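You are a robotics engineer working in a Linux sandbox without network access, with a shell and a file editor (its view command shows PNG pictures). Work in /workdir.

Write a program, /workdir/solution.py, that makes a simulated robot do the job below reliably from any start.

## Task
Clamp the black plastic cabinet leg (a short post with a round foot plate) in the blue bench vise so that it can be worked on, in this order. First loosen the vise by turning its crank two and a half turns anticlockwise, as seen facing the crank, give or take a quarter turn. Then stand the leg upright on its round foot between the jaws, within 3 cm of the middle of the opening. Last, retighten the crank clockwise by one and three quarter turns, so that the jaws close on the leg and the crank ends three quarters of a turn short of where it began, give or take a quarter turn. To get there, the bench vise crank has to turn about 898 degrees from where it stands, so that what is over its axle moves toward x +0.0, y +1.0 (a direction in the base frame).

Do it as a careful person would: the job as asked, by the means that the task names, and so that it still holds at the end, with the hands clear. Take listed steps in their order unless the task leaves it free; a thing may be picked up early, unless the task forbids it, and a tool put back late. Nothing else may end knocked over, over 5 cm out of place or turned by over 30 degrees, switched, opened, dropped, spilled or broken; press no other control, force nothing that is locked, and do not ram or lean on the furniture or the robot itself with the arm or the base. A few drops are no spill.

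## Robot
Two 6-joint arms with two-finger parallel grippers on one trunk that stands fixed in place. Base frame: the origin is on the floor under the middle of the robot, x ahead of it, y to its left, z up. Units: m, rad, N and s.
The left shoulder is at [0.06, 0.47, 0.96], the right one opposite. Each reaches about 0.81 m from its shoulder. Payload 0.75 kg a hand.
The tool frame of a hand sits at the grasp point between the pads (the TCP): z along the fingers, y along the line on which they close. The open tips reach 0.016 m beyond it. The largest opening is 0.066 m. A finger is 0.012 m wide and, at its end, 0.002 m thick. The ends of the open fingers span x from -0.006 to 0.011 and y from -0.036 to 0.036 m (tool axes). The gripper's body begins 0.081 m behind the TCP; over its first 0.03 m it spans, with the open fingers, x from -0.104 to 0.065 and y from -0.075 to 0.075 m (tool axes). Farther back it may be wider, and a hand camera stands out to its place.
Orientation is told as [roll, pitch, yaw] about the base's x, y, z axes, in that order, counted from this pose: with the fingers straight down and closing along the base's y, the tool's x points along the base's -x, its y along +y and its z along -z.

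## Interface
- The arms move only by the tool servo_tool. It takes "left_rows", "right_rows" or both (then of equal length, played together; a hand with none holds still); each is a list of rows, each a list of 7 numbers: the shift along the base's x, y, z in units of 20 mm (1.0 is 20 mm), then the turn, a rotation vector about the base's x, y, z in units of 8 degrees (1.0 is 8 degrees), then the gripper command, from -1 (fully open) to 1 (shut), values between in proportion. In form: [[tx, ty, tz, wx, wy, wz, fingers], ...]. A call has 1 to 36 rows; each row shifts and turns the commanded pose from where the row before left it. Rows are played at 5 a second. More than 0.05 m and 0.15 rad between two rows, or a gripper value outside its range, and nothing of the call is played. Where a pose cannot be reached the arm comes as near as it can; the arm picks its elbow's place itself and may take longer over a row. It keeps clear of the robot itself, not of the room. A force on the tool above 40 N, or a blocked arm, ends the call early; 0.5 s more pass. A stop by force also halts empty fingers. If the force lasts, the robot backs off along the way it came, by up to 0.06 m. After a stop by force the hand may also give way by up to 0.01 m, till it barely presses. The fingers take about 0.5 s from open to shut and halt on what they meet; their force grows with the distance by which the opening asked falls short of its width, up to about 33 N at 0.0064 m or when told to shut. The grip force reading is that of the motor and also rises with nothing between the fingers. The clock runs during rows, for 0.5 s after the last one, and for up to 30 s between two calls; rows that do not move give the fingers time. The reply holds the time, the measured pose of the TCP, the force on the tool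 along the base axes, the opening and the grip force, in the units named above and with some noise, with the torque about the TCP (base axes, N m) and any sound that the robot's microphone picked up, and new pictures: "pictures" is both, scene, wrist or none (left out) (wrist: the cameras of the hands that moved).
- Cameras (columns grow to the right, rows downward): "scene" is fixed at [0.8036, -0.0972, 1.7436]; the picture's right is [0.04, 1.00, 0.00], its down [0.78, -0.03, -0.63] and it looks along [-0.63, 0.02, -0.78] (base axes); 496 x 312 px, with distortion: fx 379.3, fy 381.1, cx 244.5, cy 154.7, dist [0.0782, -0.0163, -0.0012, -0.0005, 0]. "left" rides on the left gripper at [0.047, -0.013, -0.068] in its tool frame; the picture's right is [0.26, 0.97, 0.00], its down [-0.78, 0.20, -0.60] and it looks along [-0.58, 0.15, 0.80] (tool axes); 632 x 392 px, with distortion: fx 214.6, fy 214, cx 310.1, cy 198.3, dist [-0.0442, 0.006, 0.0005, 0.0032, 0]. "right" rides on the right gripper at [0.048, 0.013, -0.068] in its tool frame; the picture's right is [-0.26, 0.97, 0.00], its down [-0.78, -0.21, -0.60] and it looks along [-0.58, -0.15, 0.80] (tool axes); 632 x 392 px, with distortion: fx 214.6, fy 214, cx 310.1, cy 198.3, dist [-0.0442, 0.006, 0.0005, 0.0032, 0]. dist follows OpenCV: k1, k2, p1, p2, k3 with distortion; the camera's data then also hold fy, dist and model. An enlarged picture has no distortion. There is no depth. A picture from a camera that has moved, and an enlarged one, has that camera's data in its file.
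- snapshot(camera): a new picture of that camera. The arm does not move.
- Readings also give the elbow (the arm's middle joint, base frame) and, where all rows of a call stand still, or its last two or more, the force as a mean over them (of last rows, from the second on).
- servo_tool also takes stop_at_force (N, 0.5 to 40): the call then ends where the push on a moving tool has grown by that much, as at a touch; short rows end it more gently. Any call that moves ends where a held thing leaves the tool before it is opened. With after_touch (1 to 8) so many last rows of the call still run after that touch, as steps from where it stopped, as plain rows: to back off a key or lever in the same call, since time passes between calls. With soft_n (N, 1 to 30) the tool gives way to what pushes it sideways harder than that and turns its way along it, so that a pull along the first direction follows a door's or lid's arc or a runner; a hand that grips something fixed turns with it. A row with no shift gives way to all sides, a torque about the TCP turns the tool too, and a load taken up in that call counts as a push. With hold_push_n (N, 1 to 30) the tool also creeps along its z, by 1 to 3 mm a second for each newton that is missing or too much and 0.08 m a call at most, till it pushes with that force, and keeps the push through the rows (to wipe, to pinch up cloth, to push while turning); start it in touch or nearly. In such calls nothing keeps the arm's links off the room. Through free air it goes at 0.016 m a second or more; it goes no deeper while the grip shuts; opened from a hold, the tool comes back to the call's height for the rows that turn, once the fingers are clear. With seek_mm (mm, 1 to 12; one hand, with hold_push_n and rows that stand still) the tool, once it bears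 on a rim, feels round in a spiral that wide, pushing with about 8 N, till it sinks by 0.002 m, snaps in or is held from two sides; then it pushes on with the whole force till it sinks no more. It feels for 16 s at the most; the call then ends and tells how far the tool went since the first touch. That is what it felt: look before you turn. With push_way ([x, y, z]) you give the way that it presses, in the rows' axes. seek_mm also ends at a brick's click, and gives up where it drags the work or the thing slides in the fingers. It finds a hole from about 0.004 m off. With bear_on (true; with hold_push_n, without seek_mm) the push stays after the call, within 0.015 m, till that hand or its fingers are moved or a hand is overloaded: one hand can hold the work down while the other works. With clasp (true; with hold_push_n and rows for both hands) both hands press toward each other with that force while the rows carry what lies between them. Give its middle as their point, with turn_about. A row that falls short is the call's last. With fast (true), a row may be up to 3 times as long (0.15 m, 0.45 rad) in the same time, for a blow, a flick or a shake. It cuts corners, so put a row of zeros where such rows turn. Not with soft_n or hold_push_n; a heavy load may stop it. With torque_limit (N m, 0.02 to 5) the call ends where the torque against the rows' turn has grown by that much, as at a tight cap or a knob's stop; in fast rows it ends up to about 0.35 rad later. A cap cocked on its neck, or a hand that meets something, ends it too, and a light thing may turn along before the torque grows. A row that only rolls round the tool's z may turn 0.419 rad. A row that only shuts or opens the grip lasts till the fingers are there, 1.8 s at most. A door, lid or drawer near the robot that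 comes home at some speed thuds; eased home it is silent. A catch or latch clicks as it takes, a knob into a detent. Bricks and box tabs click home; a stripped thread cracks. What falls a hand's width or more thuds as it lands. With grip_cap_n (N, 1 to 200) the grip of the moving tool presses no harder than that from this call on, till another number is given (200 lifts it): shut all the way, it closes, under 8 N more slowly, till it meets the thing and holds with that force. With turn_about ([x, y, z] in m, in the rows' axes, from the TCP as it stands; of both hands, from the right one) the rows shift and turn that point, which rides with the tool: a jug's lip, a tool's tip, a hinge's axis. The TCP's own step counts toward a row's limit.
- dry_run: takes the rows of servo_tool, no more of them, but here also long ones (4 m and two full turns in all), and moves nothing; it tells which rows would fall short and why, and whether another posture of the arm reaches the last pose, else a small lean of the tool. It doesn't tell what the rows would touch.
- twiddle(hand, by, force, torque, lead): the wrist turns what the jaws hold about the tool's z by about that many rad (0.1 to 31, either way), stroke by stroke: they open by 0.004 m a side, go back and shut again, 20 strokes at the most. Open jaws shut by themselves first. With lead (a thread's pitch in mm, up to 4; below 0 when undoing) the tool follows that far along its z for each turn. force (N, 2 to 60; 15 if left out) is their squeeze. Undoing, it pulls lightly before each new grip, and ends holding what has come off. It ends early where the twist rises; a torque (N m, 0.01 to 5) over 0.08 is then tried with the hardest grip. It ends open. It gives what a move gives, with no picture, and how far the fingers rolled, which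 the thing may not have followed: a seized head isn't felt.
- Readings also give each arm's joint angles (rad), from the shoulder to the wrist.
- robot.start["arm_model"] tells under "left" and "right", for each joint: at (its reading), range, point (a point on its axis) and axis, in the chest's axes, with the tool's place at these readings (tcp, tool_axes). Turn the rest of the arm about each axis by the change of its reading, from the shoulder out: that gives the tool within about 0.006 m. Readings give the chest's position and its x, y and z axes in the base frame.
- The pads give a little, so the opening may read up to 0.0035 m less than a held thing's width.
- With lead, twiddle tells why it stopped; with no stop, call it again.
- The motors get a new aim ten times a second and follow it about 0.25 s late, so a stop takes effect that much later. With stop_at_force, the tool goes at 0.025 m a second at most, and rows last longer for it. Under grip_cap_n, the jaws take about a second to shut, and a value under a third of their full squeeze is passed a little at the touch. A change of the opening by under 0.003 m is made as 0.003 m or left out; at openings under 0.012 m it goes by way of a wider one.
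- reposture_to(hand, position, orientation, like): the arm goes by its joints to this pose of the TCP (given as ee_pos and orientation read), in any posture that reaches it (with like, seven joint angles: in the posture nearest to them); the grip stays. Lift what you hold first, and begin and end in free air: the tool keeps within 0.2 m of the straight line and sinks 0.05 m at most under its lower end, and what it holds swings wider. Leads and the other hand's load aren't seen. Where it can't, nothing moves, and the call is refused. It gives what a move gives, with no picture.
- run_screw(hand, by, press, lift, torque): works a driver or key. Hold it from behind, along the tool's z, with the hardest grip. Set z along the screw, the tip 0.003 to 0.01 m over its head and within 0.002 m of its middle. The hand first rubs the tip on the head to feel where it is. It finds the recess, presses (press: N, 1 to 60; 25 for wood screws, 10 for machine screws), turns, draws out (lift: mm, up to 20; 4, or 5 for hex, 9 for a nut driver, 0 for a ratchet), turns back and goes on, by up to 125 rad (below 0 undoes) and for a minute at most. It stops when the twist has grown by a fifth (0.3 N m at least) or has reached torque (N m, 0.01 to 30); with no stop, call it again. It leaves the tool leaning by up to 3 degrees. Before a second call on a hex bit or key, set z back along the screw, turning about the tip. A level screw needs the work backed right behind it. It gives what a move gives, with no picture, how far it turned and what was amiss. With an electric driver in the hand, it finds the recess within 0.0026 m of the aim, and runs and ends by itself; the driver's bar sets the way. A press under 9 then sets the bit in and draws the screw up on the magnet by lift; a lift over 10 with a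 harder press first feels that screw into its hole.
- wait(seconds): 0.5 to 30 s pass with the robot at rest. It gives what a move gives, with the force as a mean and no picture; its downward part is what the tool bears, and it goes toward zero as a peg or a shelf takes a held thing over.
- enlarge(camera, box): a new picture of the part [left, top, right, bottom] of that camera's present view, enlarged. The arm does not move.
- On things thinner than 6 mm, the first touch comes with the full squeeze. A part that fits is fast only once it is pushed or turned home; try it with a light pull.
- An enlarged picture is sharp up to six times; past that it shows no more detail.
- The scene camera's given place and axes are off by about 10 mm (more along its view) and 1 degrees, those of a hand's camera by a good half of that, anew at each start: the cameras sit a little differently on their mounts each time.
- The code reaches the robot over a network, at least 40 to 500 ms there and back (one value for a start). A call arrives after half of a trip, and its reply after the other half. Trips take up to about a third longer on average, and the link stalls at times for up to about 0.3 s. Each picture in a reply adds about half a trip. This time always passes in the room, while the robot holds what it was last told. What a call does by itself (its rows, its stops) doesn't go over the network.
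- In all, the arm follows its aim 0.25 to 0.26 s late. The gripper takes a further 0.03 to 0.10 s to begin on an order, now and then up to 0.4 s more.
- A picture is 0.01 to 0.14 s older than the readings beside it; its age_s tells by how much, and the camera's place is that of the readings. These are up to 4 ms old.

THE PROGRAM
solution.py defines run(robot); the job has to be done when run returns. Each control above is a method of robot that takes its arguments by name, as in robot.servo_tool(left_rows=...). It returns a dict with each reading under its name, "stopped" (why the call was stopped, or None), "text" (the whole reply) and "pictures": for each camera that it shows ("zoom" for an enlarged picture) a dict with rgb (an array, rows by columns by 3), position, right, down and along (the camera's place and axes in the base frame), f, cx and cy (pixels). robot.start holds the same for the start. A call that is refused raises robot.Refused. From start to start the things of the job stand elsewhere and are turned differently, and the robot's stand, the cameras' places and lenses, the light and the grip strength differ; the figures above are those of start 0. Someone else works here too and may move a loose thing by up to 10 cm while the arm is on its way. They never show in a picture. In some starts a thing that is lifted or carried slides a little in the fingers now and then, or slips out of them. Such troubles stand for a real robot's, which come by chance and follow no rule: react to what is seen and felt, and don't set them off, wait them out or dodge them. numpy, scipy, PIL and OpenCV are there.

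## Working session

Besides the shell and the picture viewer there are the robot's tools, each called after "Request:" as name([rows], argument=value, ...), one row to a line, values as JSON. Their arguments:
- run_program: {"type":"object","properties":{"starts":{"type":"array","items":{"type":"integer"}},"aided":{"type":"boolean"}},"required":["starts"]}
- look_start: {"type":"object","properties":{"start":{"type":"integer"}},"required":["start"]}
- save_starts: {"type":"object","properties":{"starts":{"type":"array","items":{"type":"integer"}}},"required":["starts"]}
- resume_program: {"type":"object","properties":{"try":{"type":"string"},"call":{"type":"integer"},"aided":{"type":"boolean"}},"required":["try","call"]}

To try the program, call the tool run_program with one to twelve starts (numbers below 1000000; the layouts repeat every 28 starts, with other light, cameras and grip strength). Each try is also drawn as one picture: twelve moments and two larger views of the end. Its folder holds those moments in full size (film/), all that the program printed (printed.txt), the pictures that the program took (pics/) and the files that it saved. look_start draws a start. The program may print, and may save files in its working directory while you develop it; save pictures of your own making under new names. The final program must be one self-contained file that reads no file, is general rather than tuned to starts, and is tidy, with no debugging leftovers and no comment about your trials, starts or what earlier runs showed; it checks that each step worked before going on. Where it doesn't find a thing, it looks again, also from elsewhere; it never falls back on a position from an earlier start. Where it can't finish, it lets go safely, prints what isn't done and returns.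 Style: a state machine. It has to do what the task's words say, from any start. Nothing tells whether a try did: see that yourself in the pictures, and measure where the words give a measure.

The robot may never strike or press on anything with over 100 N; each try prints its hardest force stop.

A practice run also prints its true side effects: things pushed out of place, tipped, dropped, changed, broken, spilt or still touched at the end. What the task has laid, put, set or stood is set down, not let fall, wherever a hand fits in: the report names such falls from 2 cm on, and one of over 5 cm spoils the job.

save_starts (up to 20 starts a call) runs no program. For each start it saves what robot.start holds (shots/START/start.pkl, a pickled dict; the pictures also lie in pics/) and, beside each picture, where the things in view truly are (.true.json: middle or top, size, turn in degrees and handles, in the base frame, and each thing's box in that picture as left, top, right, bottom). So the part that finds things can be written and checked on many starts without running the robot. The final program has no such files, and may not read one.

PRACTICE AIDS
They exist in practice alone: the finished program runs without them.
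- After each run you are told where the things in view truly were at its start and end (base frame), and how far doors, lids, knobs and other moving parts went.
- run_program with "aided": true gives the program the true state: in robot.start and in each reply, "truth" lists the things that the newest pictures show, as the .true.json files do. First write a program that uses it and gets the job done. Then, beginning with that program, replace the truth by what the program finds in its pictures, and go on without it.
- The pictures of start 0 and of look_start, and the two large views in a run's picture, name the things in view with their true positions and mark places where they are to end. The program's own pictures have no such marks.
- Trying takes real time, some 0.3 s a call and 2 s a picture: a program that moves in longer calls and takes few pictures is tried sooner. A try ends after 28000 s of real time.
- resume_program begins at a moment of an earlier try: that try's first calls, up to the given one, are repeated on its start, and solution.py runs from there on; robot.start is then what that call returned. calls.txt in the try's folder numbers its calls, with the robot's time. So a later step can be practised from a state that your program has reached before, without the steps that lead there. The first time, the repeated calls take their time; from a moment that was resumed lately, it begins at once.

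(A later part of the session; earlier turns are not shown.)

```bash
cd /workdir; ls; ls dev runs | head -100; cat dev/mk.sh dev/show.sh dev/hook.py
```

```text
dev
pics
runs
shots
solution.py
start0
v
dev:
F1.pkl
P1.json
ba0.py
ba1.py
base.py
dbg.py
e1.py
e2.py
e3.py
e4.py
e5.py
f0.py
f1.py
f2.py
hook.py
ik.py
mk.sh
mont.py
p1_vision.py
p2_find.py
p3_arm.py
p4_job.py
show.sh
t1.py
t2.py
t3.py
vis0.py
x1.py
x2.py

runs:
002_start1
004_start8
005_start8
006_start8
007_start18
007_start23
007_start3
007_start7
007_start8
007_start9
008_start2
008_start3
008_start6
009_start8
010_start8
011_start8
012_start26
012_start6
013_start12
013_start17
013_start2
013_start26
013_start27
013_start6
#!/bin/bash
# mk.sh dev | final
cd /workdir
if [ "$1" = final ]; then cat dev/p1_vision.py dev/p2_find.py dev/p3_arm.py dev/p4_job.py | grep -v '#DEV$' > solution.py
else cat dev/p1_vision.py dev/p2_find.py dev/p3_arm.py dev/p4_job.py $2 dev/hook.py > solution.py; fi
python -c "import solution"; rm -rf __pycache__; wc -l solution.py
#!/bin/bash
# show.sh run-prefix regex
for d in /workdir/runs/$1*; do echo "== $(basename $d) $(tail -1 $d/printed.txt)"; grep -E "$2" $d/out.txt | cut -c1-${3:-170}; done


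# ---- DEV ONLY
import pickle as _pk
LOG = []
OUT = []
def tr(rep, name):
    for t in rep.get('truth', []):
        if t['name'] == name: return t
def note(*a):
    s = ' '.join(np.array2string(x, precision=1, suppress_small=True) if isinstance(x, np.ndarray) else f'{x:.2f}' if isinstance(x, float) else str(x) for x in a)
    OUT.append(f'[{len(LOG)-1}] ' + s)
TRUE = {}
def dev_vise(f):
    O = TRUE.get('O', 0)
    note(' vise', (f.state[:3] - O) * 1000, f.state[3:6] / DEG, 'yaw', float(f.state[6] / DEG), 'gap', float(f.state[GAP] * 1000), 'ang', round(f.state[ANGLE] / DEG), 'sup', float(f.support()), len(f.hits))
def last_truth(name):
    for r in LOG[::-1]:
        if 'truth' in r: return tr(r, name)
def dev_leg(what, f):
    l = last_truth('cabinet leg')
    if f is None: return note(' leg', what, None, l and (l['centre'], l['tilt']))
    c = f.state[:3] + leg_axes(f.state)[:, 2] * 0.0475
    note(' leg', what, (c - (l['centre'] if l else 0)) * 1000, 'e', f.state[3:6] / DEG, 'lean', f.state[6:8] / DEG, 'sup', float(f.support(LEG_PARTS)), int(np.isin(f.part, LEG_PARTS).sum()), l and (l['centre'], l['tilt']))
def dev_foot(job):
    l = last_truth('cabinet leg')
    return l and f"true {((np.array(l['centre']) - TRUE['O'] - [-0.029, 0, 0.1075]) * 1000).round(1)} tilt {l['tilt']} w {job.arm.opening*1000:.1f} F {job.arm.reading('wrist_force').round()}"
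def dev_crank(job, what):
    arm = job.arm; c = tr(arm.reply, 'bench vise crank')
    note('  ', what, 'est', round(job.vise[ANGLE] / DEG), 'true', c and round(3378 - c['now'] - 138), 'h-p', c and ((np.array(c['handles'][0]) - arm.pose.place) * 1000).round(), 'lag', ((arm.pose.place - arm.aim.place) * 1000).round(),
         'F', arm.reading('wrist_force').round(), 'w', arm.opening * 1000)
class Spy:
    def __init__(s, r):
        s._r = r; s.start = r.start; s.Refused = r.Refused; LOG.append(dict(r.start, call='start'))
        t = tr(r.start, 'bench vise throat')
        if t: TRUE['O'] = np.array(t['top']) + [0.0495, 0, -0.06]
    def __getattr__(s, n):
        f = getattr(s._r, n)
        def g(**k):
            r = f(**k); LOG.append(dict(r, call=n, args=k))
            if n == 'servo_tool' and (r['stopped'] or 'out of reach' in r['text']):
                note('!!', [l for l in r['text'].split('\n') if 'out of reach' in l or 'stopped' in l])
            return r
        return g
_run = run
def run(robot):
    import traceback
    try:
        _run(Spy(robot))
    except Exception:
        OUT.append(traceback.format_exc()); print(traceback.format_exc()[-600:])
    finally:
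        open('out.txt', 'w').write('\n'.join(OUT) + '\n'); _pk.dump(LOG, open('log.pkl', 'wb'))
```

```bash
cd /workdir; cat dev/p1_vision.py dev/p2_find.py
```

```text
"""Loosen a bench vise, stand a cabinet leg between its jaws and retighten it.

The vise, the leg and the fingers are known shapes. Their outlines are fitted to the
pictures, which tells where the fingertips truly are relative to the work.
Units are metres and radians unless a name says otherwise.
"""
import itertools
from collections import Counter, namedtuple

import cv2
import numpy as np
from scipy.spatial import ConvexHull
from scipy.spatial.transform import Rotation

DEG = np.pi / 180
TURN = 2 * np.pi
X, Y, Z = np.eye(3)

# The vise's frame lies on the bench under the middle of the fixed jaw's face, with x along
# the screw, away from the crank. Crank angles count from straight up, anticlockwise as seen
# facing the crank.
BENCH_Z = 0.88
SLIDE_TOP = 0.060
JAW_TOP = 0.110
JAW_HALF_WIDTH = 0.065
AXLE_HEIGHT = 0.050
CRANK_RADIUS = 0.080
CRANK_FACE = -0.180          # the crank arm's outer face, from the moving jaw's face
HANDLE_LENGTH = 0.070
HANDLE_RADIUS = 0.0118
SCREW_LEAD = 0.006

LEG_HEIGHT = 0.095
FOOT_RADIUS = 0.026
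HEAD_RADIUS = 0.020
HEAD_BOTTOM = 0.074


# ------------------------------------------------------------------------------- geometry

def rot(vector):
    return Rotation.from_rotvec(vector).as_matrix()


def rotvec(matrix):
    return Rotation.from_matrix(matrix).as_rotvec()


def unit(vector):
    return vector / np.linalg.norm(vector)


def wrap(angle):
    return (angle + np.pi) % TURN - np.pi


def grid(*axes):
    return np.array(list(itertools.product(*axes)), float)


def span(half, step):
    return np.arange(-half, half + step / 2, step)


# --------------------------------------------------------------------------------- shapes
# A shape is a list of convex parts. The kind of a part says how its edge looks.

Part = namedtuple("Part", "kind points")


def block(x0, x1, half_width, z0, z1, rounding=0.0):
    """A box, symmetric in y, with rounded edges; the sizes are in millimetres."""
    r = rounding
    corners = grid((x0 + r, x1 - r), (r - half_width, half_width - r), (z0 + r, z1 - r))
    if r:
        fan = np.array([unit(d) for d in grid(*[range(4)] * 3) if d.sum() == 3])
        corners = (corners[:, None] + r * grid(*[(-1, 1)] * 3)[:, None] * fan).reshape(-1, 3)
    return corners / 1000


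def turned(profile, axis=2, sides=20):
    """A solid of revolution from (place along the axis, radius) pairs in millimetres."""
    a = np.arange(sides) * TURN / sides
    rings = [np.c_[r * np.cos(a), r * np.sin(a), np.full(sides, h)] for h, r in profile]
    return np.roll(np.vstack(rings), axis + 1, axis=1) / 1000


def moved(shape, rotation=np.eye(3), shift=np.zeros(3)):
    return [Part(kind, points @ rotation.T + shift) for kind, points in shape]


VISE_BODY = [
    Part("blue", block(-129.4, 70.6, 79.7, 0, 19.8, 5.8)),
    Part("blue", block(-119.2, 10, 34.6, 0, 60.3, 3.8)),
    Part("blue", block(1, 50.4, 64.6, 60, 110, 9.4)),
    Part("blue", block(5, 51, 41.6, 0, 80, 12.4)),
    Part("steel", block(0, 7.3, 65.3, 88.4, 110.4)),
    Part("steel", block(16, 49.3, 39.5, 100, 110.6)),
] + [Part("steel", turned([(12, 7), (24.7, 7)], sides=8) + [x, y, 0])
     for x in (-0.1044, 0.0455) for y in (-0.06, 0.06)]
VISE_JAW = [
    Part("blue", block(-35, -1, 64.5, 60, 110, 9)),
    Part("blue", block(-70, -10, 29.4, 45, 89.6, 16.3)),
    Part("steel", block(-7.3, 0, 65.3, 88.4, 110.4)),
]
CRANK = [
    Part("plain", turned([(-160, 9.5), (-40, 9.5)], axis=0)),
    Part("steel", turned([(-181.8, 13.9), (-157.5, 13.9)], axis=0)),
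    Part("steel", block(-179.8, -171, 8.7, -19.5, 89.5)),
    Part("dark", turned([(-249.8, 11.8), (-179.8, 11.8)], axis=0) + CRANK_RADIUS * Z),
]
LEG = [
    Part("dark", turned([(0, 25.9), (7.8, 25.9), (16, 14)])),
    Part("dark", turned([(5, 11.8), (80, 11.8)])),
    Part("dark", turned([(74, 19.9), (95, 19.9)])),
]
FINGER = [
    Part("dark", np.array([[8.5, -0.5, 15], [8.5, 1.3, 15], [-1.1, -0.7, 14.7], [-1.1, 1.1, 14.7],
                           [18.5, -0.4, -34.5], [18.5, 22.2, -34.5],
                           [-25, 5.9, -52.1], [-25, 28.5, -52.1]]) / 1000),
    Part("dark", turned([(2.4, 9.8), (24.7, 9.8)], axis=1) + [0.0174, 0, -0.0494]),
    Part("plain", block(-20, 19, 12, -64, -50) + 0.014 * Y),
]


def vise_shape(gap, angle):
    crank = moved(CRANK, rot(-angle * X), AXLE_HEIGHT * Z)
    return VISE_BODY + moved(VISE_JAW + crank, shift=-gap * X)


def finger_shape(opening):
    """Both fingers in the tool frame."""
    finger = moved(FINGER, shift=opening / 2 * Y)
    return finger + moved(finger, np.diag([1, -1, 1]))


# ------------------------------------------------------------------------------- pictures

class View:
    """An undistorted picture, with the pose of its camera in the base frame."""

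    def __init__(self, picture):
        self.focal = np.array([picture["f"], picture.get("fy", picture["f"])])
        self.centre = np.array([picture["cx"], picture["cy"]])
        rgb = np.ascontiguousarray(picture["rgb"])
        if picture.get("dist") is not None:
            matrix = np.eye(3)
            matrix[:2] = np.c_[np.diag(self.focal), self.centre]
            rgb = cv2.undistort(rgb, matrix, np.array(picture["dist"], float))
        self.colour = cv2.GaussianBlur(rgb.astype(np.float32), (0, 0), 0.6)
        self.free = np.zeros(rgb.shape[:2], np.float32)
        self.free[4:-4, 4:-4] = 1
        axes = np.stack([picture["right"], picture["down"], picture["along"]], 1)
        self.axes = rot(rotvec(axes))
        self.place = np.array(picture["position"], float)
        self.pivot = self.place

    def project(self, points):
        return points[..., :2] / np.maximum(points[..., 2:], 0.002) * self.focal + self.centre

    def rays(self, pixels):
        return np.c_[(pixels - self.centre) / self.focal, np.ones(len(pixels))]

    def relative(self, shape, origin, error=np.zeros(3)):
        """A shape at origin in camera axes, if the camera is truly turned by error."""
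        turn = rot(error)
        axes, place = turn @ self.axes, self.pivot + turn @ (self.place - self.pivot)
        return moved(shape, axes.T, axes.T @ (origin - place))

    def cover(self, shape, margin):
        """Leave out the pixels that a shape, given in camera axes, hides."""
        mask = np.zeros(self.free.shape, np.uint8)
        for _, points in shape:
            cv2.fillConvexPoly(mask, cv2.convexHull(self.project(points).astype(np.int32)), 1)
        self.free[cv2.dilate(mask, np.ones((2 * margin + 1,) * 2, np.uint8)) > 0] = 0


def sample(image, pixels):
    if not pixels.size:
        return np.zeros(pixels.shape[:-1] + image.shape[2:])
    pixels = np.clip(pixels, -10, 5000).astype(np.float32)
    return cv2.remap(image, pixels[..., 0], pixels[..., 1], cv2.INTER_LINEAR)


def first_hit(solids, rays):
    """For each ray from the camera, the number of the first solid that it meets, or -1."""
    nearest, index = np.full(len(rays), np.inf), np.full(len(rays), -1)
    for i, planes in enumerate(solids):
        slope = rays @ planes[:, :3].T + 1e-12
        depth = -planes[:, 3] / slope
        enter = np.where(slope < 0, depth, -np.inf).max(1)
        leave = np.where(slope > 0, depth, np.inf).min(1)
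        hit = (enter < leave) & (enter > 0) & (enter < nearest)
        nearest[hit], index[hit] = enter[hit], i
    return index


class Outline:
    """Points along those edges of a shape that show against something of another kind."""

    def __init__(self, view, shape, step=4.0, clearance=2.0):
        rows, first = [np.zeros((0, 8))], 0
        for i, (kind, points) in enumerate(shape):
            if kind != "plain" and points[:, 2].min() > 0.004:
                pixels = view.project(points)
                a = ConvexHull(pixels).vertices
                b = np.roll(a, -1)
                edge = pixels[b] - pixels[a]
                length = np.linalg.norm(edge, axis=1)
                ends = np.r_[0, np.cumsum(length)]
                along = np.arange(step / 2, ends[-1], step)
                k = np.searchsorted(ends, along) - 1
                t = (along - ends[k]) / length[k]
                near, far = t * points[a[k], 2], (1 - t) * points[b[k], 2]
                rows.append(np.c_[np.full(len(k), i), first + a[k], first + b[k], near / (near + far),
                                  pixels[a[k]] + t[:, None] * edge[k],
                                  edge[k, ::-1] * [1, -1] / length[k, None]])
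            first += len(points)
        rows = np.vstack(rows)
        size = np.array(view.free.shape[::-1])
        rows = rows[(abs(rows[:, 4:6] - size / 2) < size).all(1)]
        solids = [ConvexHull(points).equations for _, points in shape]
        inner = first_hit(solids, view.rays(rows[:, 4:6] - 0.3 * rows[:, 6:]))
        outer = first_hit(solids, view.rays(rows[:, 4:6] + clearance * rows[:, 6:]))
        kinds = np.array([kind for kind, _ in shape] + ["none"])
        keep = (inner == rows[:, 0]) & (kinds[inner] != kinds[outer]) & (kinds[outer] != "plain")
        rows = rows[keep]
        self.part, self.a, self.b = rows[:, :3].astype(int).T
        self.t, self.pixels, self.normals = rows[:, 3:4], rows[:, 4:6], rows[:, 6:]
        self.inner, self.outer = kinds[inner[keep]], kinds[outer[keep]]

    def points(self, shape):
        corners = np.vstack([points for _, points in shape])
        return corners[self.a] * (1 - self.t) + corners[self.b] * self.t

    def slopes(self, build, state, which):
        """How the points move with each of the named numbers of the state."""
        points = self.points(build(state))
        return points, np.array([(self.points(build(state + 1e-5 * d)) - points) / 1e-5
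                                 for d in np.eye(len(state))[which]])

    def contrast(self, inside, outside):
        """From -1 to 1: how well the colours on both sides suit each edge (the last axis)."""
        def blueness(c):
            return (c[..., 2] - c[..., 0]) / (c[..., 2] + c[..., 0] + 20)
        bluer = (blueness(inside) - blueness(outside)) / 0.18
        level = outside.sum(-1) + inside.sum(-1) + 60
        darker = (outside.sum(-1) - inside.sum(-1)) / level / 0.22
        score = np.where(self.inner == "blue", bluer, abs(outside - inside).sum(-1) / level / 0.3)
        score = np.where(self.outer == "blue", -bluer, score)
        dark = np.where(self.outer == "blue", np.maximum(darker, -bluer), darker)
        return np.clip(np.where(self.inner == "dark", dark, score), -1, 1)


def sweep(view, build, state, which, shifts, blur=2.0, step=6.0):
    """Try many shifts of some numbers of the state; return the best state and its score."""
    outline = Outline(view, build(state), step, 2 * blur)
    if len(outline.t) < 8:
        return state, 0.0
    points, slopes = outline.slopes(build, state, which)
    pixels = view.project(points + np.tensordot(shifts, slopes, 1))
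    colour = cv2.GaussianBlur(view.colour, (0, 0), blur)
    side = 1.3 * blur * outline.normals
    free = sample(view.free, pixels - side) * sample(view.free, pixels + side)
    score = outline.contrast(sample(colour, pixels - side), sample(colour, pixels + side))
    scores = (score * free).sum(1) / np.maximum(free.sum(1), 0.6 * len(points))
    best = state.copy()
    best[which] += shifts[scores.argmax()]
    return best, scores.max()


def nearest_edges(view, outline, reach):
    """Along each normal: the distance to the most fitting edge, and a weight for it."""
    s = span(reach + 2, 0.5)
    pixels = outline.pixels + s[:, None, None] * outline.normals
    colour, free = sample(view.colour, pixels), sample(view.free, pixels) > 0.99
    slope = np.linalg.norm(colour[5:-3] - colour[3:-5], axis=2)
    suits = outline.contrast(colour[:-8], colour[8:]).clip(0, 1) * (free[:-8] & free[8:])
    s = s[4:-4]
    score = np.sqrt(slope) * suits * np.exp(-0.5 * (s[:, None] / reach) ** 2)
    j, n = score[1:-1].argmax(0) + 1, np.arange(len(outline.t))
    for _ in range(3):
        j = j + (slope[j + 1, n] > slope[j, n]) - (slope[j - 1, n] > slope[j, n])
        j = j.clip(1, len(s) - 2)
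    before, peak, after = slope[j - 1, n], slope[j, n], slope[j + 1, n]
    fine = (0.5 * (before - after) / np.minimum(before - 2 * peak + after, -1e-6)).clip(-1, 1)
    return s[j] + 0.5 * fine, suits[j, n] * (peak / 10).clip(0, 1), free[len(free) // 2]


class Fit(namedtuple("Fit", "state sigma part hits")):
    """A fitted state, its uncertainty, and which outline points lie on an edge."""

    def support(self, parts=None, least=25):
        hits = self.hits if parts is None else self.hits[np.isin(self.part, parts)]
        return hits.sum() / max(len(hits), least)


def refine(view, build, state, prior, sigma, reaches=(8, 6, 4, 3, 2)):
    """Pull the outline of build(state) onto the picture's edges. Sigma 0 holds a number."""
    state, sigma = np.array(state, float), np.array(sigma, float)
    which = np.flatnonzero(sigma)
    stiffness, left = np.diag(sigma[which] ** -2.0), sigma.copy()
    for reach in reaches:
        outline = Outline(view, build(state))
        if len(outline.t) < 8:
            return Fit(state, sigma, np.zeros(0, int), np.zeros(0, bool))
        distance, weight, free = nearest_edges(view, outline, reach)
        points, slopes = outline.slopes(build, state, which)
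        flow = (view.project(points + 1e-5 * slopes) - view.project(points)) / 1e-5
        jacobian = (flow * outline.normals).sum(-1).T
        change = np.zeros(len(which))
        for _ in range(6):
            miss = distance - jacobian @ change
            w = 0.3 * weight / (1 + (miss / (0.35 * reach)) ** 2) ** 2
            normal = jacobian.T @ (jacobian * w[:, None]) + stiffness
            pull = jacobian.T @ (w * distance) + stiffness @ (prior - state)[which]
            change = np.linalg.solve(normal, pull)
        state[which] += change
        left[which] = np.sqrt(np.diag(np.linalg.inv(normal)))
    hits = (abs(miss) < 1.2) & (weight > 0.25)
    return Fit(state, left, outline.part[free], hits[free])


# ------------------------------------------------------------------------- finding things
# A fitted state begins with the thing's origin and the turn by which the camera's true axes
# differ from those read. For a hand camera that turn is about the TCP, so the origin is the
# reading at which the fingertips would truly meet it.

ORIGIN, ERROR = slice(0, 3), slice(3, 6)
YAW, GAP, ANGLE = 6, 7, 8
LEAN = slice(6, 8)
BENCH_AREA = ((0.25, 0.85), (-0.6, 0.6))
VISE_PARTS = range(len(VISE_BODY + VISE_JAW))
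JAW_PARTS = range(len(VISE_BODY), len(VISE_PARTS))
LEG_PARTS = range(len(LEG))
CRANK_PARTS = range(len(VISE_PARTS) + 2, len(VISE_PARTS) + len(CRANK))
CRANK_ANGLES = np.arange(-180, 180, 4) * DEG

Mount = namedtuple("Mount", "axes place")


def fit_mount(view, tcp, tool_axes, opening):
    """Where the hand camera really sits in the tool frame, from how the fingers show."""
    axes, place = tool_axes.T @ view.axes, tool_axes.T @ (view.place - tcp)

    def build(state):
        true_axes = rot(state[ERROR]) @ axes
        return moved(finger_shape(opening), true_axes.T, -true_axes.T @ (place + state[ORIGIN]))

    shifts = grid(*[span(0.018, 0.002)] * 3)
    state, _ = sweep(view, build, np.zeros(6), [0, 1, 2], shifts, blur=4, step=12)
    fit = refine(view, build, state, np.zeros(6), [0.006] * 3 + [0.005] * 3, (12, 8, 6, 4, 3, 2))
    return Mount(rot(fit.state[ERROR]) @ axes, place + fit.state[ORIGIN]), fit.support()


def vise_builder(view, parts=slice(None)):
    def build(state):
        shape = moved(vise_shape(state[GAP], state[ANGLE])[parts], rot(state[YAW] * Z))
        return view.relative(shape, state[ORIGIN], state[ERROR])
    return build


def leg_axes(state):
    """The leg's frame, with z from the foot to the head; LEAN is its turn from upright."""
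    return rot(np.r_[state[LEAN], 0])


def lean_onto(axis):
    """The rotation vector of the shortest turn from upright onto axis."""
    return np.cross(Z, axis) / np.sinc(np.arccos(np.clip(axis[2], -0.999, 1)) / np.pi)


def leg_builder(view, vise=None):
    """The leg alone, or together with the vise that may hide part of it."""
    others = [] if vise is None else vise_builder(view, slice(len(VISE_PARTS)))(vise)
    return lambda state: view.relative(moved(LEG, leg_axes(state)), state[ORIGIN], state[ERROR]) + others


def around(spot, half):
    return [(middle - half, middle + half) for middle in spot[:2]]


def scan_bench(view, build, states, size, count, area):
    """The best few places on the bench for a thing about that size, posed like one of states."""
    found = []
    (x0, x1), (y0, y1) = area
    for x, y in grid(np.arange(x0 + 0.05, x1, 0.1), np.arange(y0 + 0.05, y1, 0.1)):
        middle = (np.array([x, y, BENCH_Z]) - view.place) @ view.axes
        pixel = view.project(middle) / view.free.shape[::-1]
        if middle[2] < 0.08 or abs(pixel - 0.5).max() > 0.6:
            continue
        blur = np.clip(0.004 * view.focal[0] / middle[2], 1.2, 4.0)
        shifts = grid(*[span(0.06, size / 20)] * 2)
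        for state in states:
            found.append(sweep(view, build, np.r_[x, y, state[2:]], [0, 1], shifts, blur, 2 * blur))
    found.sort(key=lambda item: -item[1])
    best = []
    for state, _ in found:
        if all(np.linalg.norm(state[:2] - other[:2]) > size / 3 for other in best):
            best.append(state)
    return best[:count]


def scan_for_vise(view, error_sigma, area):
    """The vise in that area of the bench, or None."""
    build = vise_builder(view, slice(len(VISE_PARTS)))
    guess = np.r_[0, 0, BENCH_Z, np.zeros(4), 0.05, 0]
    sigma = [0.03, 0.03, 0.012] + [error_sigma] * 3 + [0.3, 0.02, 0]
    fits = []
    for state in scan_bench(view, build, [guess], 0.16, 3, area):
        shifts = grid(span(0.015, 0.005), span(0.015, 0.005), span(0.02, 0.01), span(0.3, 0.1))
        best, _ = sweep(view, build, state, [0, 1, 2, YAW], shifts)
        fits.append(refine(view, build, best, state, sigma, (10, 8, 6, 4, 3, 2, 2)))
    best = max(fits, key=lambda fit: fit.support(least=90), default=None)
    return best if best and best.support(least=90) > 0.5 else None


def track_vise(view, state, slack, gap_slack=0.002, angle_slack=0.0):
    """Refit the vise in a hand camera's picture; slack is how far off its origin may be."""
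    parts = slice(None) if angle_slack else slice(len(VISE_PARTS))
    build = vise_builder(view, parts)
    sigma = [slack] * 3 + [3 * DEG] * 3 + [0, gap_slack, angle_slack]
    distance = np.linalg.norm(state[ORIGIN] + JAW_TOP * Z - view.place)
    blur = np.clip(0.3 * slack * view.focal[0] / distance, 2.5, 5)
    shifts = grid(*[span(2, 0.5)] * 3) * slack
    best, _ = sweep(view, build, state, [0, 1, 2], shifts, blur, 10)
    best, _ = sweep(view, build, best, [3, 4, 5], grid(*[span(4 * DEG, DEG)] * 3), blur, 10)
    best, _ = sweep(view, build, best, [GAP], span(2, 0.2)[:, None] * gap_slack)
    fits = [refine(view, build, start, state, sigma, (14, 10, 7, 5, 3, 2, 2))
            for start in (state, best)]
    return max(fits, key=lambda fit: fit.hits.sum())


def crank_scores(view, state):
    """How well the crank's outline suits the picture at each of CRANK_ANGLES."""
    build = vise_builder(view, slice(CRANK_PARTS[0] - 1, None))
    colour = cv2.GaussianBlur(view.colour, (0, 0), 1.5)
    nudges = grid(*[span(3, 1.5)] * 2)[:, None]
    scores = []
    for angle in CRANK_ANGLES:
        outline = Outline(view, build(np.r_[state[:ANGLE], angle]))
        inside, outside = (outline.pixels + nudges + side * outline.normals for side in (-2.5, 2.5))
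        score = outline.contrast(sample(colour, inside), sample(colour, outside))
        free = sample(view.free, inside) * sample(view.free, outside) * (outline.part > 0)
        scores.append(((score * free).sum(1) / (free.sum(1) + 20)).max())
    return np.array(scores)


def track_leg(view, guesses, sigma, vise=None):
    """Refit the leg near the first guess or a better one; sigma is how far off a guess may be."""
    distance = np.linalg.norm(guesses[0][ORIGIN] - view.place)
    blur = np.clip(0.003 * view.focal[0] / distance, 1.2, 4)
    shifts = grid(*[span(2.5, 0.25) * s for s in sigma[:2]], span(2, 1) * sigma[2])
    swept = [sweep(view, leg_builder(view), guess, [0, 1, 2], shifts, blur, 2 * blur) for guess in guesses]
    best = np.argsort([-score for _, score in swept])[:2]
    reaches = np.maximum(blur * np.array([3, 2, 1.5, 1, 0.5]), 2)
    fits = [refine(view, leg_builder(view, vise), start, prior, sigma, reaches)
            for start, prior in [(guesses[0], guesses[0])] + [(swept[i][0], guesses[i]) for i in best]]
    return max(fits, key=lambda fit: fit.support(LEG_PARTS))


def scan_for_leg(view, guesses, area):
    """The best fit of the leg on the bench, posed like one of the guesses, or None."""
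    fits = []
    for state in scan_bench(view, leg_builder(view), guesses, 0.06, 4, area):
        lean_sigma = 0.2 if state[LEAN].any() else 0
        fits.append(track_leg(view, [state], [0.006] * 3 + [DEG] * 3 + [lean_sigma] * 2))
    best = max(fits, key=lambda fit: fit.support(LEG_PARTS), default=None)
    return best if best and best.support(LEG_PARTS) > 0.7 else None
```

```bash
cd /workdir; cat dev/p3_arm.py
```

```text
# -------------------------------------------------------------------------------- the arm

OPEN, SHUT = 0.066, 0.0
ROW_SHIFT, ROW_TURN, MOST_ROWS = 0.02, 8 * DEG, 36
FINGERS_DOWN = np.diag([-1.0, 1.0, -1.0])
WRIST_TO_TCP, WRIST_REACH = 0.2, 0.592

Pose = namedtuple("Pose", "place axes")


def leaning(tilt, heading):
    """Tool axes with the fingers leaning from straight down toward a heading."""
    return rot(heading * Z) @ rot(-tilt * Y) @ FINGERS_DOWN


def line(start, end, step=0.03, turn=0.12):
    """The poses after start on the straight way to end."""
    shift, spin = end.place - start.place, rotvec(end.axes @ start.axes.T)
    count = int(max(np.linalg.norm(shift) / step, np.linalg.norm(spin) / turn)) + 1
    return [Pose(start.place + t * shift, rot(t * spin) @ start.axes)
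            for t in np.arange(1, count + 1) / count]


def backed(pose, distance):
    return Pose(pose.place - distance * pose.axes[:, 2], pose.axes)


def raised(pose, height):
    return Pose(pose.place + height * Z, pose.axes)


def at_least(pose, z):
    return raised(pose, max(z - pose.place[2], 0))


def hand_points(opening):
    """Points all over the fingers, the gripper's body and the camera, in the tool frame."""
    corners = [points for _, points in finger_shape(opening)]
    fingers = [(points[:, None] * t + points * (1 - t)).reshape(-1, 3)
               for points in corners[::len(FINGER)] for t in (0.25, 0.5)]
    body = grid(np.linspace(-0.104, 0.065, 12), span(0.075, 0.015), (-0.081, -0.111))
    camera = grid((0.03, 0.05, 0.07), span(0.04, 0.02), (-0.064, -0.09))
    return np.vstack(corners + fingers + [body, camera])


def clearance(points, shape):
    """About how near the points come to the shape."""
    solids = [ConvexHull(corners).equations for _, corners in shape]
    return min((points @ planes[:, :3].T + planes[:, 3]).max(1).min() for planes in solids)


class Arm:
    """One arm, with the pose that it was last told (aim) and its latest readings."""

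    def __init__(self, robot, side):
        self.robot, self.side, self.reply = robot, side, robot.start
        self.aim, self.astray, self.asked, self.mount = self.pose, False, OPEN, None
        shoulder = robot.start["arm_model"][side]["point"][1]
        self.shoulder = np.add(robot.start["chest position"], shoulder)

    def reading(self, name):
        return np.array(self.reply[f"{self.side}_{name}"])

    @property
    def pose(self):
        turn = Rotation.from_euler("xyz", self.reading("orientation")).as_matrix()
        return Pose(self.reading("ee_pos"), turn @ FINGERS_DOWN)

    @property
    def opening(self):
        return float(self.reading("gripper_width"))

    def rows(self, path):
        grip = 1 - 2 * self.asked / OPEN
        return [np.r_[(b.place - a.place) / ROW_SHIFT, rotvec(b.axes @ a.axes.T) / ROW_TURN, grip].tolist()
                for a, b in zip([self.aim] + path, path)]

    def follow(self, path, **options):
        """Play a list of poses; False if the arm was stopped."""
        for first in range(0, len(path), MOST_ROWS):
            piece = path[first:first + MOST_ROWS]
            self.reply = self.robot.servo_tool(**{f"{self.side}_rows": self.rows(piece)}, **options)
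            given_up = self.reply["stopped"] or "out of reach" in self.reply["text"]
            self.aim, self.astray = (self.pose, True) if given_up else (piece[-1], self.astray)
            if self.reply["stopped"]:
                return False
        return True

    def move(self, pose, step=0.03, **options):
        return self.follow(line(self.aim, pose, step), **options)

    def travel(self, pose, height):
        """Go to a pose by a way that stays at least that high in between."""
        if self.astray:
            self.move(at_least(self.aim, height))
            self.anchor()
        corners = [self.aim, at_least(self.aim, height), at_least(pose, height), pose]
        return self.follow([p for a, b in zip(corners, corners[1:]) for p in line(a, b, 0.025)])

    def anchor(self):
        """After a stop the aim is only known roughly: tell the arm its pose outright."""
        place, axes = self.aim
        try:
            self.reply = self.robot.reposture_to(
                hand=self.side, position=place.tolist(), like=self.reading("joint angles").tolist(),
                orientation=Rotation.from_matrix(axes @ FINGERS_DOWN).as_euler("xyz").tolist())
            self.astray = False
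            note('anchor', (self.pose.place - place) * 1000, self.reply['text'][-200:]) #DEV
        except self.robot.Refused:
            note('anchor refused') #DEV
            self.aim = self.pose

    def settle(self, pose, tolerance=0.0012, step=0.01, **options):
        """Move, and make up for the soft joints until the readings show the pose."""
        for _ in range(5):
            place, axes = self.pose
            turn = pose.axes @ axes.T
            if np.linalg.norm(pose.place - place) < tolerance and np.linalg.norm(rotvec(turn)) < DEG:
                break
            aim = Pose(self.aim.place + pose.place - place, turn @ self.aim.axes)
            if not self.follow(line(self.aim, aim, step) + [aim] * 2, **options):
                return False
        return True

    def grip(self, opening, force=200):
        self.asked = opening
        return self.follow([self.aim] * (5 if opening == SHUT else 2), grip_cap_n=force)

    def reaches(self, *poses):
        if any(np.linalg.norm(backed(p, WRIST_TO_TCP).place - self.shoulder) > WRIST_REACH for p in poses):
            return False
        text = self.robot.dry_run(**{f"{self.side}_rows": self.rows(list(poses))})["text"]
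        return "fall short" not in text

    def bearing(self, spot):
        """The heading from the shoulder to a spot."""
        return np.arctan2(spot[1] - self.shoulder[1], spot[0] - self.shoulder[0])

    def calibrate(self):
        """Find the hand camera's true mount from the latest picture; False if unsure."""
        self.mount, support = fit_mount(View(self.reply["pictures"][self.side]), *self.pose, self.opening)
        return support > 0.6

    def look(self):
        """Stand still and take a picture with the hand camera."""
        self.follow([self.aim] * 2, pictures="wrist")
        return self.view()

    def view(self):
        view, (tcp, axes) = View(self.reply["pictures"][self.side]), self.pose
        view.axes, view.place, view.pivot = axes @ self.mount.axes, tcp + axes @ self.mount.place, tcp
        into_camera = self.mount.axes.T
        view.cover(moved(finger_shape(self.opening), into_camera, -into_camera @ self.mount.place), 3)
        return view
```

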